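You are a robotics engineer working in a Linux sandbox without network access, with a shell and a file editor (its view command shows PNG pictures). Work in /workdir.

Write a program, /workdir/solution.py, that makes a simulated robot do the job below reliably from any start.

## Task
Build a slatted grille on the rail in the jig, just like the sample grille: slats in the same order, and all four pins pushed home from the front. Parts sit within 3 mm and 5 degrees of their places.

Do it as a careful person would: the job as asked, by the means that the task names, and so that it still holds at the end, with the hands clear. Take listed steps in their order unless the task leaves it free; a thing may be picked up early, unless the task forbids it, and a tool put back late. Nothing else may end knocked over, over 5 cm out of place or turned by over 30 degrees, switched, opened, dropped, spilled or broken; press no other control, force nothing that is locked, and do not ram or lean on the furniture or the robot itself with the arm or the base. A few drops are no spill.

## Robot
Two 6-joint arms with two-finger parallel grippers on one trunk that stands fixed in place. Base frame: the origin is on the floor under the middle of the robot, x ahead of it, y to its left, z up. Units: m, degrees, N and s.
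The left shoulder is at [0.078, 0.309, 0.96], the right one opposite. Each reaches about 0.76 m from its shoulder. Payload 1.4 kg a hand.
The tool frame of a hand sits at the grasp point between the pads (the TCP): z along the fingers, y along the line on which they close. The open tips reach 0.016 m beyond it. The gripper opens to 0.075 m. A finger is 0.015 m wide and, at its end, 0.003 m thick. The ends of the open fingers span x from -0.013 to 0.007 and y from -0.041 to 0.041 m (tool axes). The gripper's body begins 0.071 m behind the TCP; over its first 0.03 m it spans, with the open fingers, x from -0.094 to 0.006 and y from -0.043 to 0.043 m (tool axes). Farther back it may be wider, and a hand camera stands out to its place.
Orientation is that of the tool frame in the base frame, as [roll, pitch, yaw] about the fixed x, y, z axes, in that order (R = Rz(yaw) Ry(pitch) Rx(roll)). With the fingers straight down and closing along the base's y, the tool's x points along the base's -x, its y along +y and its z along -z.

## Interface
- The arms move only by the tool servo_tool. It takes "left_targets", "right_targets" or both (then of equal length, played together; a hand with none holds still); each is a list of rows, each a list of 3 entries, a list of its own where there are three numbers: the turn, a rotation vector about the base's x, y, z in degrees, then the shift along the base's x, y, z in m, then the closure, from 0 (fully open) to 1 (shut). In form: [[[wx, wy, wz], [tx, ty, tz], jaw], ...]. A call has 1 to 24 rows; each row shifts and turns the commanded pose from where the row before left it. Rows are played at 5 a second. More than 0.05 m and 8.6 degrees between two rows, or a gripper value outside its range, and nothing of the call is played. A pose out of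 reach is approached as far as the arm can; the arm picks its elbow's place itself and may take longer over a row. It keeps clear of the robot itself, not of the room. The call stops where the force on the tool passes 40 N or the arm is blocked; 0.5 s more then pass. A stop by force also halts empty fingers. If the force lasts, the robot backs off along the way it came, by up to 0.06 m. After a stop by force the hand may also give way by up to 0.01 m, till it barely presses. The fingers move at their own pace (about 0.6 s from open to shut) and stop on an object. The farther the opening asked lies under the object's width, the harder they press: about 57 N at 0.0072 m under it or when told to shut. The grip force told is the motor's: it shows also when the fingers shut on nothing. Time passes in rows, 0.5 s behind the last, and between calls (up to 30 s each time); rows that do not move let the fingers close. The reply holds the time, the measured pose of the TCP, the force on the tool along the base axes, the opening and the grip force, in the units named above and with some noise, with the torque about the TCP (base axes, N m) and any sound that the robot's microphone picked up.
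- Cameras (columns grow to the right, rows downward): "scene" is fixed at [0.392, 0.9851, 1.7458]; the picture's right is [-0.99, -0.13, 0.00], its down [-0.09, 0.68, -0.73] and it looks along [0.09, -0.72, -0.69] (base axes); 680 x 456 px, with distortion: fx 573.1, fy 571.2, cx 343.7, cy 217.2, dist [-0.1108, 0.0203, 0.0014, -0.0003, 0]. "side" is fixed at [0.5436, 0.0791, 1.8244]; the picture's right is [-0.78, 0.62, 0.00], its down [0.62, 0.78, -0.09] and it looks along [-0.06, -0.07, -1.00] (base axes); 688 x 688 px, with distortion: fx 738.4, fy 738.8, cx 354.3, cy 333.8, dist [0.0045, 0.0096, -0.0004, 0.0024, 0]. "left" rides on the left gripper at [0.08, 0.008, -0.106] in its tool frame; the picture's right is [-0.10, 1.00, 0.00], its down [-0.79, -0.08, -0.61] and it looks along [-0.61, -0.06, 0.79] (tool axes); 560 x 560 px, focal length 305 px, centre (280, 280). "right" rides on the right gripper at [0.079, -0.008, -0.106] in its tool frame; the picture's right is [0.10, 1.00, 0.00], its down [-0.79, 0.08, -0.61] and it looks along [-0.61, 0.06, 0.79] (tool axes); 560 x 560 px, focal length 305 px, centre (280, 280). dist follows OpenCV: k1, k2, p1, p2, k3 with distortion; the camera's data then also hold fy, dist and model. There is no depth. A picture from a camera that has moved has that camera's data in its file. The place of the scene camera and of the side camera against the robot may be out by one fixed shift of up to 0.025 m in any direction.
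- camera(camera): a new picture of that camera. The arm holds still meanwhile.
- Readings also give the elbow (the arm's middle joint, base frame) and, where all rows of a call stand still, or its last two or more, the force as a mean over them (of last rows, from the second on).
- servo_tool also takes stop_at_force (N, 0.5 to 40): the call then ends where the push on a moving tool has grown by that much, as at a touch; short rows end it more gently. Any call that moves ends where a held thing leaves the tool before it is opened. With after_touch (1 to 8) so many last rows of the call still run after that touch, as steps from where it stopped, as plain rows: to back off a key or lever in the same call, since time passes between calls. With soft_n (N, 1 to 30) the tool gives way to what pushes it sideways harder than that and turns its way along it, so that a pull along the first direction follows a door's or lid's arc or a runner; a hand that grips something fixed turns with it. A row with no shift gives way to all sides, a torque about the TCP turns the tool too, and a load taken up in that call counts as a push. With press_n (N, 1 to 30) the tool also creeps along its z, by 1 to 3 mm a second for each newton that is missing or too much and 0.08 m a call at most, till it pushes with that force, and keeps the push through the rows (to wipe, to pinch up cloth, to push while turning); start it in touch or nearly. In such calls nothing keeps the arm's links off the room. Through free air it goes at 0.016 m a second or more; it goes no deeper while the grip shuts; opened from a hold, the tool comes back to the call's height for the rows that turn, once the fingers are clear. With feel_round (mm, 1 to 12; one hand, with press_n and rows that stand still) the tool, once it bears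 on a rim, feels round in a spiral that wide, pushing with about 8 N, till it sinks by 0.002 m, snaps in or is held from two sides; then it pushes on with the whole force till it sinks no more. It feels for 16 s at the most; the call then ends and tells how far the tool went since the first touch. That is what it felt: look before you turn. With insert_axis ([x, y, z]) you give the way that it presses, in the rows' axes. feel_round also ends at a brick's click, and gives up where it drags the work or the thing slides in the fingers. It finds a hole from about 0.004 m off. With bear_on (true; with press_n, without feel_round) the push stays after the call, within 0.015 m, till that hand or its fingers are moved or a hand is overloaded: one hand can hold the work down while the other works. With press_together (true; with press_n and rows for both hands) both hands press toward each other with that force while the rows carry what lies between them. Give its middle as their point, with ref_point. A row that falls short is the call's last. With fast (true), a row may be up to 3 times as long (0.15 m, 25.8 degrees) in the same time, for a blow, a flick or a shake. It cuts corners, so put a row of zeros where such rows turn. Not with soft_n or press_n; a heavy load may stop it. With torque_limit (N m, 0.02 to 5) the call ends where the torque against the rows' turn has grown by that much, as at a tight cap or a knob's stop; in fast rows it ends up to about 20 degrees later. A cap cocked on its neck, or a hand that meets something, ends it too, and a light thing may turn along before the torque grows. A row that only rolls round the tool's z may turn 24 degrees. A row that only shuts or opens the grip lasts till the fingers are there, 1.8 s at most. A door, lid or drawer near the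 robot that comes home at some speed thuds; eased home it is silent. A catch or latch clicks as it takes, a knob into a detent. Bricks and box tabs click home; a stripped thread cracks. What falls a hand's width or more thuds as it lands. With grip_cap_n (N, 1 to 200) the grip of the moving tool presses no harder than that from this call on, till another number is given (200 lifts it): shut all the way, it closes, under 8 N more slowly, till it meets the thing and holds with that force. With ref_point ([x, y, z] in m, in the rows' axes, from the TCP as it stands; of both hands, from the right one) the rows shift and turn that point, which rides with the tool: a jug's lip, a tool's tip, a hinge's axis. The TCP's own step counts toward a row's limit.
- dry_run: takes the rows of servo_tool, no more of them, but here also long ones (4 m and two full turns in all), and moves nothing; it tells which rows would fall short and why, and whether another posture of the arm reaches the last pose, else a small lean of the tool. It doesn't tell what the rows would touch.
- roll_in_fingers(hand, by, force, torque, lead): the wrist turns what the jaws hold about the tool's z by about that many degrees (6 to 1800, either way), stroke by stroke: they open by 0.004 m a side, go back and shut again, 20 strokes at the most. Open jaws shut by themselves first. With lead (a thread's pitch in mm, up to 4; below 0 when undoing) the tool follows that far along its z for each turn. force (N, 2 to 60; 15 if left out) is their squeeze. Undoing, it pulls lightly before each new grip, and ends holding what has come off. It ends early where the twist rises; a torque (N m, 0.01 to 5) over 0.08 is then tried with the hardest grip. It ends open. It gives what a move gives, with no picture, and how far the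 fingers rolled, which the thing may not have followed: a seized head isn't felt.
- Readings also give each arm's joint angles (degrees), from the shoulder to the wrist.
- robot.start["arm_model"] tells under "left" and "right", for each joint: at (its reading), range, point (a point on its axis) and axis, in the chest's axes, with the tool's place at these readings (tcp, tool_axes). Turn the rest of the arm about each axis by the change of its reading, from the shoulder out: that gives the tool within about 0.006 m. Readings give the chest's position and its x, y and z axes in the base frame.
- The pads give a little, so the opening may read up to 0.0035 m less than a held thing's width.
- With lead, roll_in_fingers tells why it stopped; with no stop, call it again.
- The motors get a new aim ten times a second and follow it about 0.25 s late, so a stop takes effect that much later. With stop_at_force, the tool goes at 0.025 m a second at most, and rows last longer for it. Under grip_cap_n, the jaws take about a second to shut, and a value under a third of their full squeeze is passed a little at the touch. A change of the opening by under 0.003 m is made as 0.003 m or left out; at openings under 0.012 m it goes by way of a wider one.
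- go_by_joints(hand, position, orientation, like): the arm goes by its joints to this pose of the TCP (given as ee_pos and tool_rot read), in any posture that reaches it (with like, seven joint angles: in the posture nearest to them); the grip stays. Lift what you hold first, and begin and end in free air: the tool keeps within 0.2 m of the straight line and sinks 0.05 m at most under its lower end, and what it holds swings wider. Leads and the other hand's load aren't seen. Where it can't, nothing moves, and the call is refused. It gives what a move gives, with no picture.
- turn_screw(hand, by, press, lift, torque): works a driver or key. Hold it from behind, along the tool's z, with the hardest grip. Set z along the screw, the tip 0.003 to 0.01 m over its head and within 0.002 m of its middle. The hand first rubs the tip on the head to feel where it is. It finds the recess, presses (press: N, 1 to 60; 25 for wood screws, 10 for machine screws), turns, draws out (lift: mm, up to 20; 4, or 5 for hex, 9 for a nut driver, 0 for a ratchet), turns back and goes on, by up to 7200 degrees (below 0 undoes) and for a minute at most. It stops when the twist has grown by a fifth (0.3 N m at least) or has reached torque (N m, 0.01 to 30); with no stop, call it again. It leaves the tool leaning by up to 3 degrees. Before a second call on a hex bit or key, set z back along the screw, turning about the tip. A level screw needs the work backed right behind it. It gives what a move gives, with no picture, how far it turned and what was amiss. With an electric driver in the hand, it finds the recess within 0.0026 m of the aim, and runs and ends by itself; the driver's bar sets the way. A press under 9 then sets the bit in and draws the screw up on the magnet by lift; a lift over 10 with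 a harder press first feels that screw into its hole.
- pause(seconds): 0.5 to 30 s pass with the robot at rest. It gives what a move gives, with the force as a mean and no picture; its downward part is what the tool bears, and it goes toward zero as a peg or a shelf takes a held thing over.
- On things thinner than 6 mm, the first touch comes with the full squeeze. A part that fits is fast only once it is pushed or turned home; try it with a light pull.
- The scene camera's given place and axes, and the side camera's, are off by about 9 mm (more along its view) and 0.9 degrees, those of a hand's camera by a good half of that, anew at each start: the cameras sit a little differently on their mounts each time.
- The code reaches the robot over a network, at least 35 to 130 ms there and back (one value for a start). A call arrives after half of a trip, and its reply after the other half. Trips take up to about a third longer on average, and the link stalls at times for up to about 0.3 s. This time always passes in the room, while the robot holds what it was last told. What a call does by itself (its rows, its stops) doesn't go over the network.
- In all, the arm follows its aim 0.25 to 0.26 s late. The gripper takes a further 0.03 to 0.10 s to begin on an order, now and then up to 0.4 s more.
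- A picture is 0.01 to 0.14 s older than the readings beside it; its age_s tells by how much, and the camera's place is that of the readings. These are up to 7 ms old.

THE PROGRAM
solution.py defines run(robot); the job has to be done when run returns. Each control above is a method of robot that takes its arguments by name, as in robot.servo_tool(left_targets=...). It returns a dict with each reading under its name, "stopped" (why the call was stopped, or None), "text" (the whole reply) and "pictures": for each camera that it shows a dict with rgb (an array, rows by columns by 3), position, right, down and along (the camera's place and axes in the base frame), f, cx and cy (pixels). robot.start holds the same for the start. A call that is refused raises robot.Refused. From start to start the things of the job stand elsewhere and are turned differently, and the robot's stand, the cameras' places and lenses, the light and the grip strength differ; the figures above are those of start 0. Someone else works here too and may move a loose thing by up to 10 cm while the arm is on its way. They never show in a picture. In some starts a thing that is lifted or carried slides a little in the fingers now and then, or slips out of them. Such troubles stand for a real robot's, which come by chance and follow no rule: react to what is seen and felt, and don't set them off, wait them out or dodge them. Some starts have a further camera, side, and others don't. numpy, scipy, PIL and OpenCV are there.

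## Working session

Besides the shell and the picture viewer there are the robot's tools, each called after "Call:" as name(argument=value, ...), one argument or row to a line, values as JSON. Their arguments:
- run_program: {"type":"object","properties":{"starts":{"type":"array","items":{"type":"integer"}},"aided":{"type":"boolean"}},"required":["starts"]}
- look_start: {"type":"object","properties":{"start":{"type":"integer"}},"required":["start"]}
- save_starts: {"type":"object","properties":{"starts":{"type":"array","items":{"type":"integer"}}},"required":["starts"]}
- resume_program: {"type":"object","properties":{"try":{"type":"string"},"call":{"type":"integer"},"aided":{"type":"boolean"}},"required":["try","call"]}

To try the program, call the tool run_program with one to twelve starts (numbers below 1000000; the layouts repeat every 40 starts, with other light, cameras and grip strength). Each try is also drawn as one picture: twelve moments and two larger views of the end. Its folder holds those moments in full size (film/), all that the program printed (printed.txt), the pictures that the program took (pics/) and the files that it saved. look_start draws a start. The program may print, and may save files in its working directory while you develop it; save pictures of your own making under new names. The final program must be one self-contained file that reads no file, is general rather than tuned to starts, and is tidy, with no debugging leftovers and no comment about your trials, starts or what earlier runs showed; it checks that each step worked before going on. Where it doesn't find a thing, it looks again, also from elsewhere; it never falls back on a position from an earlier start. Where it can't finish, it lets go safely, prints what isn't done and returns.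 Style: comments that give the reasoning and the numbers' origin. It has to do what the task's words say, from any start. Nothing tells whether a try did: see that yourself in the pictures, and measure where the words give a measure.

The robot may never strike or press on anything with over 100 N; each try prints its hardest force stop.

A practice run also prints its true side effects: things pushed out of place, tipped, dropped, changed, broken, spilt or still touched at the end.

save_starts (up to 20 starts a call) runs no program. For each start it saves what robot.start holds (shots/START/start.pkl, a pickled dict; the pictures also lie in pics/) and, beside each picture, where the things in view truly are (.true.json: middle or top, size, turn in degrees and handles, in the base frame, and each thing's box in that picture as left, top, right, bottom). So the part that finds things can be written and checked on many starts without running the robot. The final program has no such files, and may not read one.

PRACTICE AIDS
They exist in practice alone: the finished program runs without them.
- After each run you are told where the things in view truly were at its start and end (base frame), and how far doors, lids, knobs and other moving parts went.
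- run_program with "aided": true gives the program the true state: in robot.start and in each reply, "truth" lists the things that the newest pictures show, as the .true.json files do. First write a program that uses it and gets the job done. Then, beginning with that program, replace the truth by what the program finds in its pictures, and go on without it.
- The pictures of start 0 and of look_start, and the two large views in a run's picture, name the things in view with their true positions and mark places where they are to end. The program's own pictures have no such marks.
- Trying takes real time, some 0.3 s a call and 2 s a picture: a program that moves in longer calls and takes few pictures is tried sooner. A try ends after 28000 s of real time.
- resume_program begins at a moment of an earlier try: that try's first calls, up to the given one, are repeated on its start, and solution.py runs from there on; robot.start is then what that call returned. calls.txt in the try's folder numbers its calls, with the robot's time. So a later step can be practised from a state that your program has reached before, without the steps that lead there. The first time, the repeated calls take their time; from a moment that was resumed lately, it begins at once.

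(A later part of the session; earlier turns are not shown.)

```bash
cd /workdir && cat src/85_build.py
```

```text
# ----------------------------------------------------------------------------
# Building the grille. Places are poses on the jig, and spots are points there in mm.
# ----------------------------------------------------------------------------

STILE_TOP = RAIL_TOP + 2 * SHOULDER
GROOVE_Y = 82       # the grooves' bottoms, flush with the tenons' inner faces
LEAN = 0.9 / TENON  # the most that a stile leans by its tenon's play


def moved(T, mm):
    return shifted(T, np.multiply(mm, MM))


def stile_place(side):
    return moved(spin(X, 90 * side), (0, side * STILE_Y, RAIL_TOP + SHOULDER))


def slat_place(kind, side, first, second, beyond=-1):
    """A slat with its ends' lower corners at two heights. The first end is on the given side, and
    that far beyond its groove's bottom."""
    T = moved(spin(X, np.arcsin((first - second) * MM / (2 * kind.half[1])) / DEG), Z * (first + second) / 2)
    T = T @ pose(Z * kind.half[2])
    return spin(Z, 90 - 90 * side) @ moved(T, Y * (GROOVE_Y + beyond - at(T, kind.shape.corners)[:, 1].max() / MM))


def rail_place(side, first, second):
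    """The top rail with the mouths of its mortises at two heights, the first on the given side."""
    T = moved(spin(X, side * np.arcsin((first - second) / (2 * JOINT_Y)) / DEG), Z * (first + second) / 2)
    return T @ pose(Z * RAIL.half[2])


def pin_place(side, height):
    return moved(spin(Y, -90), (-9, side * JOINT_Y, height))


def backs(part):
    """The spots at which a part is pushed home, and the way of that push."""
    middle = part.home[:3, 3] / MM
    if part.kind is PIN:
        return middle - [9 * X], X
    top = at(part.home, part.shape.corners)[:, 2].max() / MM
    sides = {STILE: [np.sign(middle[1]) * JOINT_Y], RAIL: [80, -80]}.get(part.kind, [55, -55])
    return np.array([(0, y, top) for y in sides]), -Z


class Builder(Hands):
    # A peck, row by row: the tip's depth in a hole (mm), and the share of the force behind it.
    PECK = np.array([-2, -5, -7, -7, -7, -6, -4.5, -3, -2, -1, 0, 1, 2, 2, 2, 2, 2, 2])
    PRESS = np.r_[np.zeros(12), 0.25, 0.5, 0.75, 1, 1, 1]

    newest = None  # the part that was built in last

    def spot(self, mm):
        return at(self.jig.place(), np.multiply(mm, MM))

    def tool_for(self, part, place):
        return self.jig.place() @ np.array(place) @ inv(part.state)

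    def miss(self, part, place, spots, host=None):
        """How far (mm) those bits of the part that should be at the spots are from there.
        The spots are on the jig, or else they move with a part that is built in."""
        base = host.place() @ inv(host.home) if host else self.jig.place()
        return at(inv(base) @ part.place() @ inv(place), np.multiply(spots, MM)) / MM - spots

    def sway(self, host, spot):
        return self.miss(host, host.home, spot) if host else np.zeros(3)

    def stand(self, lean=0.0, sway=0.0):
        """What is built stands straight till it is touched. Then it may lean back on its loose
        joints, and sway about that (both in degrees): to and fro, with a twist, and sideways."""
        built, ways = [part for part in self.parts if part.built], []
        for part in built:
            part.put(self.jig.place() @ turned(part.home, Y * lean * DEG, Z * RAIL_TOP * MM), doubt(0.7, 0.3), self.jig)
            side, height = part.home[1, 3] / (JOINT_Y * MM), max(0, part.home[2, 3] - RAIL_TOP * MM)
            twists = [np.r_[height * X, Y], np.r_[side * height * X, side * Y - height / (JOINT_Y * MM) * Z],
                      np.r_[height * Y, -abs(side) * X] / 2]
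            ways.append(adjoint(level(part.home)) @ np.transpose(twists) * sway * DEG)
        if built:
            self.belief.loosen(np.ravel([part.index for part in built]), np.vstack(ways) @ np.vstack(ways).T)

    def undisturbed(self):
        """Tells whether the pictures still show the stiles and the newest part in their places.
        One that they don't gets a closer look, and may turn out to be lost."""
        doubtful = [part for part in self.parts
                    if part.built and (part.kind is STILE or part is self.newest) and part.agreement < 0.55]
        for part in doubtful:
            log("DOUBT", part.kind.name, round(part.agreement, 2))  #DBG
            part.known = False
            self.proud(part)
        return not doubtful

    def bring(self, part, courses, watched):
        """Fetches the part and carries it to the first station of a course, whose side it gives. The other
        hand's camera goes to watch some spots from its side, and both cameras measure where the part is."""
        for _ in range(4):
            side = self.fetch(part, courses)
            arm, other, hold = part.parent, self.other(part.parent), part.state
            postures = arm.solve(self.tool_for(part, courses[side]))
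            self.make_way(arm, postures)
            self.travel(arm, postures[0])
            ahead, leeway = (-0.7, 28) if part.kind is PIN else (-0.3, 20)
            self.view(self.spot(watched), 0.16, (ahead, other.side, 0.8), leeway, [other], [part], postures)
            self.check_hold(arm, self.shoot(other))
            if self.undisturbed() and apart(hold, part.state) < (25 if part.kind is PIN else 8) * MM:
                return side
        raise Trouble(f"the {part.kind.name} keeps sliding in the fingers")

    def lead(self, part, place, step=4, shake=0.3):
        self.glide(part.parent, self.tool_for(part, place), step * MM, shake)

    def bear(self, part, places, spot, force, shares, shake=0.35):
        """Leads the part through places, or holds it at one, while it pushes at the spot with
        shares of the force."""
        arm = part.parent
        tools = np.broadcast_to(self.tool_for(part, places), (len(shares), 4, 4))
        self.slide(arm, tools, shake, np.outer(shares, arm.leaning(self.spot(spot), force)))

    def check_touch(self, part, leans=(0,)):
        """Measures a held part and the frame that it touches, which may have any of the leans."""
        def agreement(lean):
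            self.stand(lean, 0.5)
            fit = Fit(self.belief, [shot], self.bodies())
            fit.undo()
            log("   lean", lean, round(fit.overall(self.bodies()), 2))  #DBG
            return fit.overall(self.bodies())

        shot = self.shoot(self.other(part.parent))
        shot.frozen, shot.scenery = None, shot.robot
        self.stand(max(leans, key=agreement) if len(leans) > 1 else leans[0], 0.6)
        self.check_hold(part.parent, shot)

    def host(self, part, spot):
        """The built part that carries a part's hole at the spot, or None where that is the jig's rail."""
        kind = RAIL if part.kind is PIN else STILE
        return next((body for body in self.parts if body.built and body.kind is kind and body is not part
                     and spot[2] > RAIL_TOP and body.home[1, 3] * np.sign(spot[1]) > -MM), None)

    def seek(self, part, touch, spot, force, way=-Z, pivot=None):
        """Works a tip of the part down into its hole. At the place touch, the tip is in the hole's mouth,
        at the spot. The arm is good to 2 mm or so and a hole takes the tip from 1 mm off. So the tip pecks
        along the way till it sinks, aimed by where it was seen to land. A pivot is an end that is in already."""
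        host, free, offset, rise = self.host(part, spot), np.equal(way, 0), np.zeros(3), np.zeros(3)

        def displaced(mm):
            mm = mm + offset + self.sway(host, spot) * (1, 1, 0)
            if pivot is None:
                return moved(touch, mm)
            turn = np.cross(spot - pivot, mm - rise) / norm(spot - pivot) ** 2
            return moved(turned(touch, turn, pivot * MM), Y * mm + rise)

        if pivot is None:
            self.settle(part.parent, self.tool_for(part, displaced(self.PECK.min() * way)))
            self.check_touch(part)
            log("  AIM", self.miss(part, touch, spot).round(1), self.miss(part, touch, spot, host).round(1))  #DBG
        for peck in range(10):
            # The pictures have their errors too: a sunflower's pattern covers 1.5 mm round the aim.
            aim = 0.75 * np.sqrt(peck // 2) * np.array([np.cos(2.4 * peck), np.sin(2.4 * peck), 0]) * free
            first = 0 if peck else 2
            places = [displaced(aim + way * mm) for mm in self.PECK[first:]]
            self.bear(part, places, spot, -force * Z, self.PRESS[first:])
            log("  PECK", peck, aim.round(1), offset.round(1), self.miss(part, touch, spot, host).round(1))  #DBG
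            height = max(self.miss(part, touch, spot)[2] + 1, -7)
            self.bear(part, displaced(aim + height * Z), spot, -Z, [0.6, 0.3, 0.3], 0)
            self.check_touch(part)
            miss = self.miss(part, touch, spot, host)
            log("  SEEN", self.miss(part, touch, spot).round(1), miss.round(1))  #DBG
            if pivot is not None:
                astray = self.miss(part, touch, pivot, self.host(part, pivot))
                log("   pivot", astray.round(1))  #DBG
                if abs(astray[0]) > 5:
                    break
                rise = np.clip(rise - 0.5 * astray * Z, -4, 4)
            if miss[2] < -2.5 and abs(miss[0]) < 4 and abs(miss[1]) < 6:
                return
            offset = np.clip(offset + 0.5 * (aim - miss) * free, -4, 4)
        raise Trouble(f"the {part.kind.name} didn't go in")

    def thread(self, pin, touch, mouth):
        """Works a pin in, from the place where it touches its hole's mouth. It rubs about on the rim,
        and since a miss turns it in the fingers, it is measured before and after each time.
        On the rigid bottom rail it bears with a set force. At the top, the loose frame leans back at a
        fifth of a newton, and falls forward onto the pin when that meets the hole."""
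        arm, rail = pin.parent, self.host(pin, mouth)
        rows, depth, hold, offset = np.arange(46), 0, pin.state, np.zeros(3)
        for attempt in range(12):
            if depth < 2.5:
                self.settle(arm, self.tool_for(pin, moved(touch, -6 * X)))
                self.check_touch(pin)
                log("  AIM", self.miss(pin, touch, mouth).round(1), self.miss(pin, touch, mouth, rail).round(1))  #DBG
                if apart(hold, pin.state) > 0.045 or norm((hold - pin.state)[:3, 3]) > 6 * MM:
                    break
                aim, depth = moved(touch, self.sway(rail, mouth) + offset), -4
                self.settle(arm, self.tool_for(pin, moved(aim, depth * X)))
            pushes, widest, force = ((-4, 5, 9, 13), 2.5, 0) if rail or depth > 0 else ((-4, 0, 1.5, 2), 2, 1.5)
            radius, angle = np.interp(rows, (8, 28, 36, 45), (0, widest, widest, 0)), 0.6 * rows + 2.4 * attempt
            path = np.c_[np.interp(rows, (0, 8, 30, 40), np.maximum(depth, pushes)),
                         radius * np.cos(angle), radius * np.sin(angle)]
            self.bear(pin, [moved(aim, mm) for mm in path], mouth, force * X, ramp(rows, 7, 32), 0.55)
            self.check_touch(pin, np.arange(0, 4.1, 0.8) if rail else [0])
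            tip, head = self.miss(pin, touch, [mouth, mouth - 17 * X], rail)
            log("  RUB", attempt, self.miss(pin, touch, mouth).round(1), tip.round(1), head.round(1))  #DBG
            before, depth = depth, tip[0] if max(norm(tip[1:]), norm(tip - head)) < 5 else 0
            stalled = before > 0 and depth < before + 1.5
            # At the bottom a finger may meet the jig's post first; past the rail's front wall, a pin stays.
            if depth > (5.5 if stalled and not rail else 8):
                return self.lead(pin, moved(aim, depth * X), 2, 0)
            if stalled or depth < 2.5:
                depth, offset = 0, np.clip(offset - 0.5 * tip * (0, 1, 1), -3, 3)
        raise Trouble("the pin didn't go in")

    def sink(self, part, place, spots, force, enough):
        """Leads a part that has found its way in on to a place, and works it there if it sticks."""
        way, shares = unit(force), [0.4, 0.8, 1, 1, 1, 1, 0.5, 0, 0]
        for effort in (1, 2, 4):
            self.lead(part, place, 7)
            self.bear(part, place, np.mean(spots, 0), effort * force, shares, 0.2 + 0.15 * effort)
            log("  SINK", effort, self.miss(part, place, spots).round(1).tolist())  #DBG
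            if np.min(self.miss(part, place, spots) @ way) > -enough:
                return
            self.check_touch(part)
        raise Trouble(f"the {part.kind.name} sticks")

    def leave(self, part, spare):
        """Lets go of a part, draws the hand out to the front, and sees the part home. The loose frame
        leans after a finger that rubs on it, so the hand first stops bearing down, and goes well clear."""
        arm = part.parent
        arm.held, part.built = None, True
        self.grip(arm, arm.width + spare * MM)
        self.glide(arm, shifted(arm.aim(), Z * max(0, (arm.place() - arm.aim())[2, 3] + MM)), MM, 0.3)
        self.glide(arm, shifted(arm.aim(), -X * (self.HOVER + 0.05 * part.home[2, 3])), 5 * MM, 0.3)
        self.grip(arm, 0)
        if arm.width > self.EMPTY:
            arm.held, part.built = part, False
            raise Trouble(f"the {part.kind.name} came out with the hand")
        self.see_home(part, always=part.kind is PIN)

    def proud(self, part):
        """Measures how far (mm) the backs of a part in the grille still have to go."""
        spots, way = backs(part)
        rail = self.host(part, spots[0]) if part.kind is PIN else None
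        leeway = 4 + (part.kind is not PIN) * LEAN * (spots[0, 2] - RAIL_TOP)
        slack = doubt(0.7 + 1.8 * np.abs(way), 3 if part.kind is PIN else 1, level(part.home))
        for toward in (None, (-1, 0.8, 0.5), (-1, -0.8, 0.5))[not part.known:]:
            eyes = [self.view(self.spot(spots), 0.16, toward, 25, of=[part])] if toward else self.arms
            self.stand(sway=0.4)
            part.state = moved(part.home, -way)
            part.loosen(slack)
            agreement = self.confirm([self.look(eye) for eye in eyes], part, 6 * slack)
            miss = self.miss(part, part.home, spots, rail)
            log("  PROUD", part.kind.name, round(agreement, 2), miss.round(1).tolist())  #DBG
            # An empty hole has half of what a pin's head would show.
            if agreement > (0.68 if part.kind is PIN else 0.5) and np.abs(np.cross(miss, way)).max() < leeway:
                part.agreement = 1
                return -miss @ way
        self.lose(part)

    def see_home(self, part, always=False):
        """Pushes a part until it is seen to be home: lightly for the last millimetres, since the
        joints are loose, and harder only while it is beyond the 3 mm that the task allows."""
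        spots, way = backs(part)
        part.built, self.newest = True, part
        for force, enough in ((3, -np.inf if always else 1.8), (5, 2), (10, 2.8), (20, 3), (None, 3)):
            proud = self.proud(part)
            if proud.max() < enough:
                log("SET", part.kind.name)  #DBG
                return
            if force:
                self.push(part, spots[proud.argmax()], force * way, max(0, proud.max()))
        raise Stuck(f"the {part.kind.name} won't go home")

    def push(self, part, spot, force, proud):
        """Pushes with shut fingertips on a part in the grille, which stands proud (mm) of the spot."""
        way = unit(force)
        tools, slant = self.fingertips(self.spot(spot - way * (proud + 6)), way, 20000)
        options = []
        for arm in self.arms:
            space = self.space(arm, alone=True)
            postures = arm.solve(np.stack([tools, shifted(tools, -way * self.HOVER / 2)], 1))
            costs = (slant / (20 * DEG)) ** 2 + self.strain(arm, postures).max(1) + 4 * stride(postures[:, 1], arm.q)
            options += itertools.islice(
                ((costs[i], arm, tools[i]) for i in cheapest(costs)
                 if arm.clearance(space, postures[i, 0], 2 * MM, 0) >= 2 * MM
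                 and all(space.clearance(arm.shapes(q, 0)[2:-1], 0.015) >= 0.015 for q in postures[i])), 1)
        if not options:
            raise Trouble(f"no way to push the {part.kind.name}")
        _, arm, tool = min(options, key=lambda option: option[0])
        log("PUSH", arm.name, round(_, 1), tool[:3, 2].round(2), (arm.solve(tool) / DEG).round())  #DBG
        give = max(0, spot[2] - RAIL_TOP) * LEAN * way[0]
        before, home = shifted(tool, -way * self.HOVER / 2), moved(tool, way * (proud + 7 + give))
        arm.opening = 0
        self.make_way(arm, [arm.solve(tool)])
        self.travel(arm, arm.solve(before))
        self.look(arm)
        self.settle(arm, tool)
        self.glide(arm, home, 2 * MM, 0.3)
        self.slide(arm, [home] * 9, 0, np.outer([0.3, 0.6, 1, 1, 1, 1, 0.5, 0, 0], arm.leaning(self.spot(spot), force)))
        log("  PUSHED", ((arm.place() - home)[:3, 3] / MM).round(1))  #DBG
        self.glide(arm, tool, 2 * MM)  # slowly, so that the frame doesn't fall forward
        self.glide(arm, before)

    # --- the parts

    def unstack(self, side):
        """A stile that has come out again can't go back past the slats. So those are drawn out of
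        the other groove, toward the open side, and laid on the bench."""
        slats = [part for part in self.parts if part.kind in SLATS.values() and part.home is not None]
        for slat in sorted(slats, key=lambda slat: -slat.home[2, 3]):
            slat.built = False
            if not slat.known:
                self.find_again(slat)
            if slat.known and slat.place()[2, 3] > self.spot(RAIL_TOP * Z)[2] and slat.parent not in self.arms:
                for _, arm, _, tools, opening in self.passing_picks(slat)[:1]:
                    log("UNSTACK", slat.kind.name, arm.name)  #DBG
                    self.pick(slat, arm, tools, opening)
                    self.glide(arm, moved(arm.aim(), side * 14 * Y), 4 * MM)
                    self.put_down(slat)
                    self.find_again(slat)

    def set_stile(self, part):
        side = np.sign(part.home[1, 3])
        touch, mouth = moved(part.home, Z * TENON), np.array([0, side * JOINT_Y, RAIL_TOP])
        self.unstack(side)
        self.bring(part, {0: [moved(touch, (0, -side * 18, 14)), touch, part.home]},
                   mouth + np.outer((0, 60, 120, 180), Z))
        self.seek(part, touch, mouth, 2.5)
        self.sink(part, part.home, [mouth], -4 * Z, 4)
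        self.leave(part, 16)

    def set_slat(self, part):
        """A slat is only 2 mm shorter than the gap between the tenons, so it goes in aslant: first
        one end, along that tenon's face, and then the other."""
        stack = (part.home[2, 3] - part.kind.half[2]) / MM
        top, low = STILE_TOP, max(STILE_TOP - 35, stack + 4)
        heights = (top + 32, top + 70, -4), (low, top + 25), (stack + 10, stack + 10)
        side = self.bring(part, {side: [slat_place(part.kind, side, *ends) for ends in heights] for side in (1, -1)},
                          [(0, y, top + z) for y in (-78, 78) for z in (0, 25)])
        place, first, second = functools.partial(slat_place, part.kind, side), side * 78 * Y, -side * 79 * Y
        self.lead(part, place(top + 12, top + 43, -4), 6)
        # Between pecks the end also comes off the tenon, which it would drag about.
        self.seek(part, place(top, top + 31, 0.5), first + top * Z, 2, 0.7 * side * Y - Z)
        self.lead(part, place(low, top + 25, 2))
        self.lead(part, place(low, top + 9, 2))
        self.seek(part, place(low, top, 0), second + top * Z, 2, pivot=first + low * Z)
        self.lead(part, place(low, low))
        # The lower finger is 3 to 7 mm thick there; the slat drops by that when it is let go. The lowest
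        # is let go higher up: worked about at the stiles' feet, it could lever one out of its mortise.
        above, force = (13, 0.25) if stack < RAIL_TOP + 1 else (3, 1)
        self.sink(part, place(stack + above, stack + above), backs(part)[0], -force * Z, 8)
        self.leave(part, 5)

    def set_rail(self, part):
        """Like a slat, the rail goes on one end after the other. The first stays only 5 mm on meanwhile,
        since a mortise with 0.2 mm of play binds if it is deeper and more aslant."""
        tips = STILE_TOP + TENON
        heights = (tips + 20, tips + 30), (tips, tips + 5), (STILE_TOP + 8, STILE_TOP + 8)
        side = self.bring(part, {side: [rail_place(side, *ends) for ends in heights] for side in (1, -1)},
                          [(0, y, tips + z) for y in (-JOINT_Y, JOINT_Y) for z in (-15, 35)])
        first, second = (np.array([0, end * JOINT_Y, tips]) for end in (side, -side))
        self.seek(part, rail_place(side, tips, tips + 10), first, 2)
        self.seek(part, rail_place(side, tips - 5, tips), second, 2.5, -0.8 * Z, first - 5 * Z)
        self.sink(part, moved(part.home, 3 * Z), backs(part)[0], -2 * Z, 8)
        self.leave(part, 5)

    def set_pin(self, part):
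        """The fingers that hold a pin's head meet the rail before that does, so it is let go short
        of home and pushed the rest of the way."""
        mouth = part.home[:3, 3] / MM
        outside, touch, inside = (moved(part.home, -mm * X) for mm in (40, 17, 6))
        self.bring(part, {0: [outside, inside]}, mouth - np.outer((0, 4, 8, 25, 35), X))
        self.thread(part, touch, mouth)
        self.leave(part, 8)


# ----------------------------------------------------------------------------
# The job
# ----------------------------------------------------------------------------

class Job(Builder):
    TRIES = 8

    def persist(self, step, *details):
        """Does a step, and after a trouble does it again."""
        for attempt in range(self.TRIES):
            try:
                if attempt:
                    self.back_out(attempt % 2 == 0)
                return step(*details)
            except (Trouble, self.robot.Refused) as trouble:
                log("TROUBLE", trouble, ">".join(f.name for f in traceback.extract_tb(trouble.__traceback__)[-4:]))  #DBG
                checkpoint(self, "trouble")  #DBG
                if isinstance(trouble, Stuck) or attempt == self.TRIES - 1:
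                    raise Trouble(trouble) from None

    def back_out(self, afresh):
        """Draws the hands straight away from the grille. Afresh, they put down what they hold."""
        grille = Space([(body.shape, body.place()) for body in self.bodies() if body.built or body is self.jig]
                       + self.ghosts())
        self.pace = self.WARY
        for arm in self.arms:
            part = arm.held
            shapes = [(part.shape, part.place())] if part else arm.shapes(arm.q, arm.width)[:2]
            way = Z if part and part.kind is not PIN else -X
            far = next((far for far in np.arange(0, 0.25, 0.01) if grille.clearance(
                [(shape, shifted(T, way * far)) for shape, T in shapes], 0.012, bench=0) >= 0.012), 0)
            if far:
                with contextlib.suppress(Trouble):  # then the next route has to find the way out
                    self.glide(arm, shifted(arm.aim(), way * far), 5 * MM, 0.3)
        for arm in self.arms:
            if arm.held:
                with contextlib.suppress(Trouble):  # it has to be put down all the same
                    self.check_hold(arm)
            if arm.held and afresh:
                self.put_down(arm.held)

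    def add(self, kind, home, step):
        """Builds in a part of a kind. One that is lost and isn't on the bench may have fallen into place."""
        if self.missing(kind):
            self.find_again(self.missing(kind)[0])
        stock = [part for part in self.parts if part.kind is kind and (part.home is home or not part.built)]
        # Of the others, what is held or lies about comes first, and then what is nearest the robot.
        # One that can't be got at waits till its like are out of the way.
        part = min(stock, key=lambda part: (not part.built, part.hemmed, part.known, part.parent in self.fixtures,
                                            part.home is not home, part.place()[0, 3]))
        for arm in self.arms:
            if arm.held and arm.held is not part:
                self.put_down(arm.held)
        part.home = home
        (step if part.known and not part.built else self.see_home)(part)
        checkpoint(self, "part")  #DBG

    def advance(self, steps):
        """Does the last of the steps, and first any earlier one whose part has come out again."""
        self.undisturbed()
        for kind, home, step in steps:
            if home is steps[-1][1] or not any(part.built and part.home is home for part in self.parts):
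                self.stand()
                self.add(kind, home, step)

    def check_pin(self, kind, home, step):
        """Pushing one pin may have worked another one out."""
        self.view(self.spot(home[:3, 3] / MM - 9 * X), 0.14, (-0.5, -np.sign(home[1, 3]), 0.5), 30,
                  of=[part for part in self.parts if part.kind is kind])
        self.add(kind, home, step)

    def build(self):
        self.persist(self.find_fixtures)
        order = self.persist(self.read_sample)
        self.order = order  #DBG
        self.persist(self.find_parts)
        checkpoint(self, "survey")  #DBG
        self.assemble(order)

    def assemble(self, order):
        stacks = RAIL_TOP + np.cumsum([0] + [SLAT_WIDTH[material] for material in order])
        steps = [(STILE, stile_place(side), self.set_stile) for side in (1, -1)]
        steps += [(SLATS[material], slat_place(SLATS[material], 1, stack, stack), self.set_slat)
                  for material, stack in zip(order, stacks)]
        steps += [(RAIL, rail_place(1, STILE_TOP, STILE_TOP), self.set_rail)]
        # The upper pins go first, since they rock the frame.
        steps += [(PIN, pin_place(side, height), self.set_pin)
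                  for height in (STILE_TOP + HOLE_DEPTH, RAIL_TOP - HOLE_DEPTH) for side in (1, -1)]
        for p, s in itertools.product(self.parts, steps): p.home = s[1] if p.home is not None and np.allclose(p.home, s[1]) else p.home  #DBG
        skip = sum(part.built for part in self.parts)  #DBG
        for done in range(len(steps)):
            if done < skip: continue  #DBG
            self.persist(self.advance, steps[:done + 1])
        for step in steps[-4:]:
            self.persist(self.check_pin, *step)

    def clear_away(self):
        self.back_out(afresh=True)
        for arm in self.arms:
            self.travel(arm, arm.parked)


def run(robot):
    job = Job(robot)
    try:
        job.build()
        print("The grille is built.")
    except Trouble as trouble:
        undone = [part.kind.name for part in job.parts if not part.built]
        print(f"Not finished: {trouble}. Not built in: {', '.join(undone) or 'nothing else'}.")
    try:
        job.persist(job.clear_away)
    except Trouble as trouble:
        print(f"The hands are not clear: {trouble}.")
```

```bash
cd /workdir && ls runs/045_start322 | head -20; ls runs/045_start322 | wc -l; ls runs/045_start322/pics 2>/dev/null | tail -5; ls runs/045_start322/film 2>/dev/null; cat dev/raw.py; cat dev/lib.py
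```

```text
calls.txt
cp117.pkl
cp167.pkl
cp216.pkl
cp266.pkl
cp317.pkl
cp367.pkl
cp415.pkl
cp469.pkl
cp518.pkl
cp570.pkl
cp619.pkl
cp62.pkl
cp671.pkl
cp726.pkl
cp766.pkl
cp817.pkl
cp90.pkl
cp901.pkl
cp987.pkl
264
990_left.png
993_right.json
993_right.png
994_left.json
994_left.png
00_0s.png
01_50s.png
02_111s.png
03_189s.png
04_307s.png
05_486s.png
06_747s.png
07_922s.png
08_1145s.png
09_1415s.png
10_1750s.png
11_2055s.png
"raw.py run call... : the raw pictures of these calls, side by side"
import sys,glob,os,pickle,cv2,numpy as np
d='/workdir/runs/'+sys.argv[1]; rec=pickle.load(open(d+'/rec.pkl','rb'))[1]
F=sorted((f for f in glob.glob(d+'/pics/*.png') if '/000_' not in f),key=lambda f:int(os.path.basename(f).split('_')[0]))
files=dict(zip([r[0] for r in rec if r[1]=='camera'][::-1],F[::-1])); ims=[]
for n in map(int,sys.argv[2:]):
    im=np.ascontiguousarray(cv2.imread(files[n])[::-1,::-1]); cv2.putText(im,f'{n} {files[n][-9:-4]}',(5,20),0,.7,(0,255,255),2); ims.append(im)
c=3 if len(ims)>4 else 2 if len(ims)!=3 else 3
while len(ims)%c: ims.append(ims[0]*0)
cv2.imwrite('/workdir/dev/a.png',np.vstack([np.hstack(ims[i:i+c]) for i in range(0,len(ims),c)]))
import glob,types,numpy as np,cv2,pickle,os,sys
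def source(): return ''.join(open(f).read() for f in sorted(glob.glob('/workdir/src/*.py')))+open('/workdir/dev/dbg.py').read()
_p=f'/tmp/sol_dev.py'; open(_p,'w').write(source())
S=types.ModuleType('S'); sys.modules['S']=S; exec(compile(source(),_p,'exec'),S.__dict__)
def tile(ims,cols,out='/workdir/dev/a.png'):
    ims=list(ims)
    while len(ims)%cols: ims.append(np.zeros_like(ims[0]))
    cv2.imwrite(out,np.vstack([np.hstack(ims[i:i+cols]) for i in range(0,len(ims),cols)]))
class Done(Exception): pass
class Replay:
    "hands out a run's pictures in order, whatever is asked"
    Refused=RuntimeError
    def __init__(s,run):
        s.dir='/workdir/runs/'+run; s.start,s.rec=pickle.load(open(s.dir+'/rec.pkl','rb')); s.i=0
        F=sorted((f for f in glob.glob(s.dir+'/pics/*.png') if '/000_' not in f),key=lambda f:int(os.path.basename(f).split('_')[0])); s.files=dict(zip([r[0] for r in s.rec if r[1]=='camera'][::-1],F[::-1]))
        d='/tmp/rp/'+run; os.makedirs(d,exist_ok=True); os.chdir(d); S._LOG[0]=None
    def shots(s,c,first=0,last=10**9):
        for n,name,k,r in s.rec:
            if not first<n<=last: continue
            S.CALLS[0]=n
            if name=='camera':
                cam=k['camera']; s.now={'pictures':{cam:dict(r['pictures'][cam],rgb=cv2.imread(s.files[n])[:,:,::-1])}}
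                yield c.shoot(c.arms[cam=='right'])
            else: c.take(r)
    def camera(s,camera): return s.now
def wire(shot,scene,sc=3,col=(0,255,0)):
    im=cv2.resize(np.ascontiguousarray(np.asarray(shot.raw,np.uint8)[:,:,::-1]),None,fx=sc,fy=sc,interpolation=cv2.INTER_CUBIC)
    im=(255*(im/255.)**.7).astype(np.uint8)
    for sh,T in scene:
        for so in sh.solids:
            p=S.at(T,so.probes); p=p[p[:,2]>.02]
            for u in shot.project(p): cv2.circle(im,tuple(int(k) for k in np.clip(((u+.5)*sc-.5)*16,-1e6,1e6)),20,col,-1,cv2.LINE_AA,4)
    return im
def crop(im,u,h):
    im=np.pad(im,((h,h),(h,h),(0,0))); x,y=np.clip(np.int_(u),0,im.shape[0]-2*h); return im[y:y+2*h,x:x+2*h][::-1,::-1]
class Again(Replay):
    "hands out all of a run's replies in order"
    def next(s):
        if s.i>=len(s.rec): raise Done
        n,name,k,r=s.rec[s.i]; s.i+=1; S.CALLS[0]=n
        if name=='camera': cam=k['camera']; return {'pictures':{cam:dict(r['pictures'][cam],rgb=cv2.imread(s.files[n])[:,:,::-1])}}
        return r
    def camera(s,**k): return s.next()
    def servo_tool(s,**k): return s.next()
def at_cp(run,n):
    class B: Refused=RuntimeError
    os.chdir('/tmp'); return S.resume(S.Job,B(),run,n)
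```

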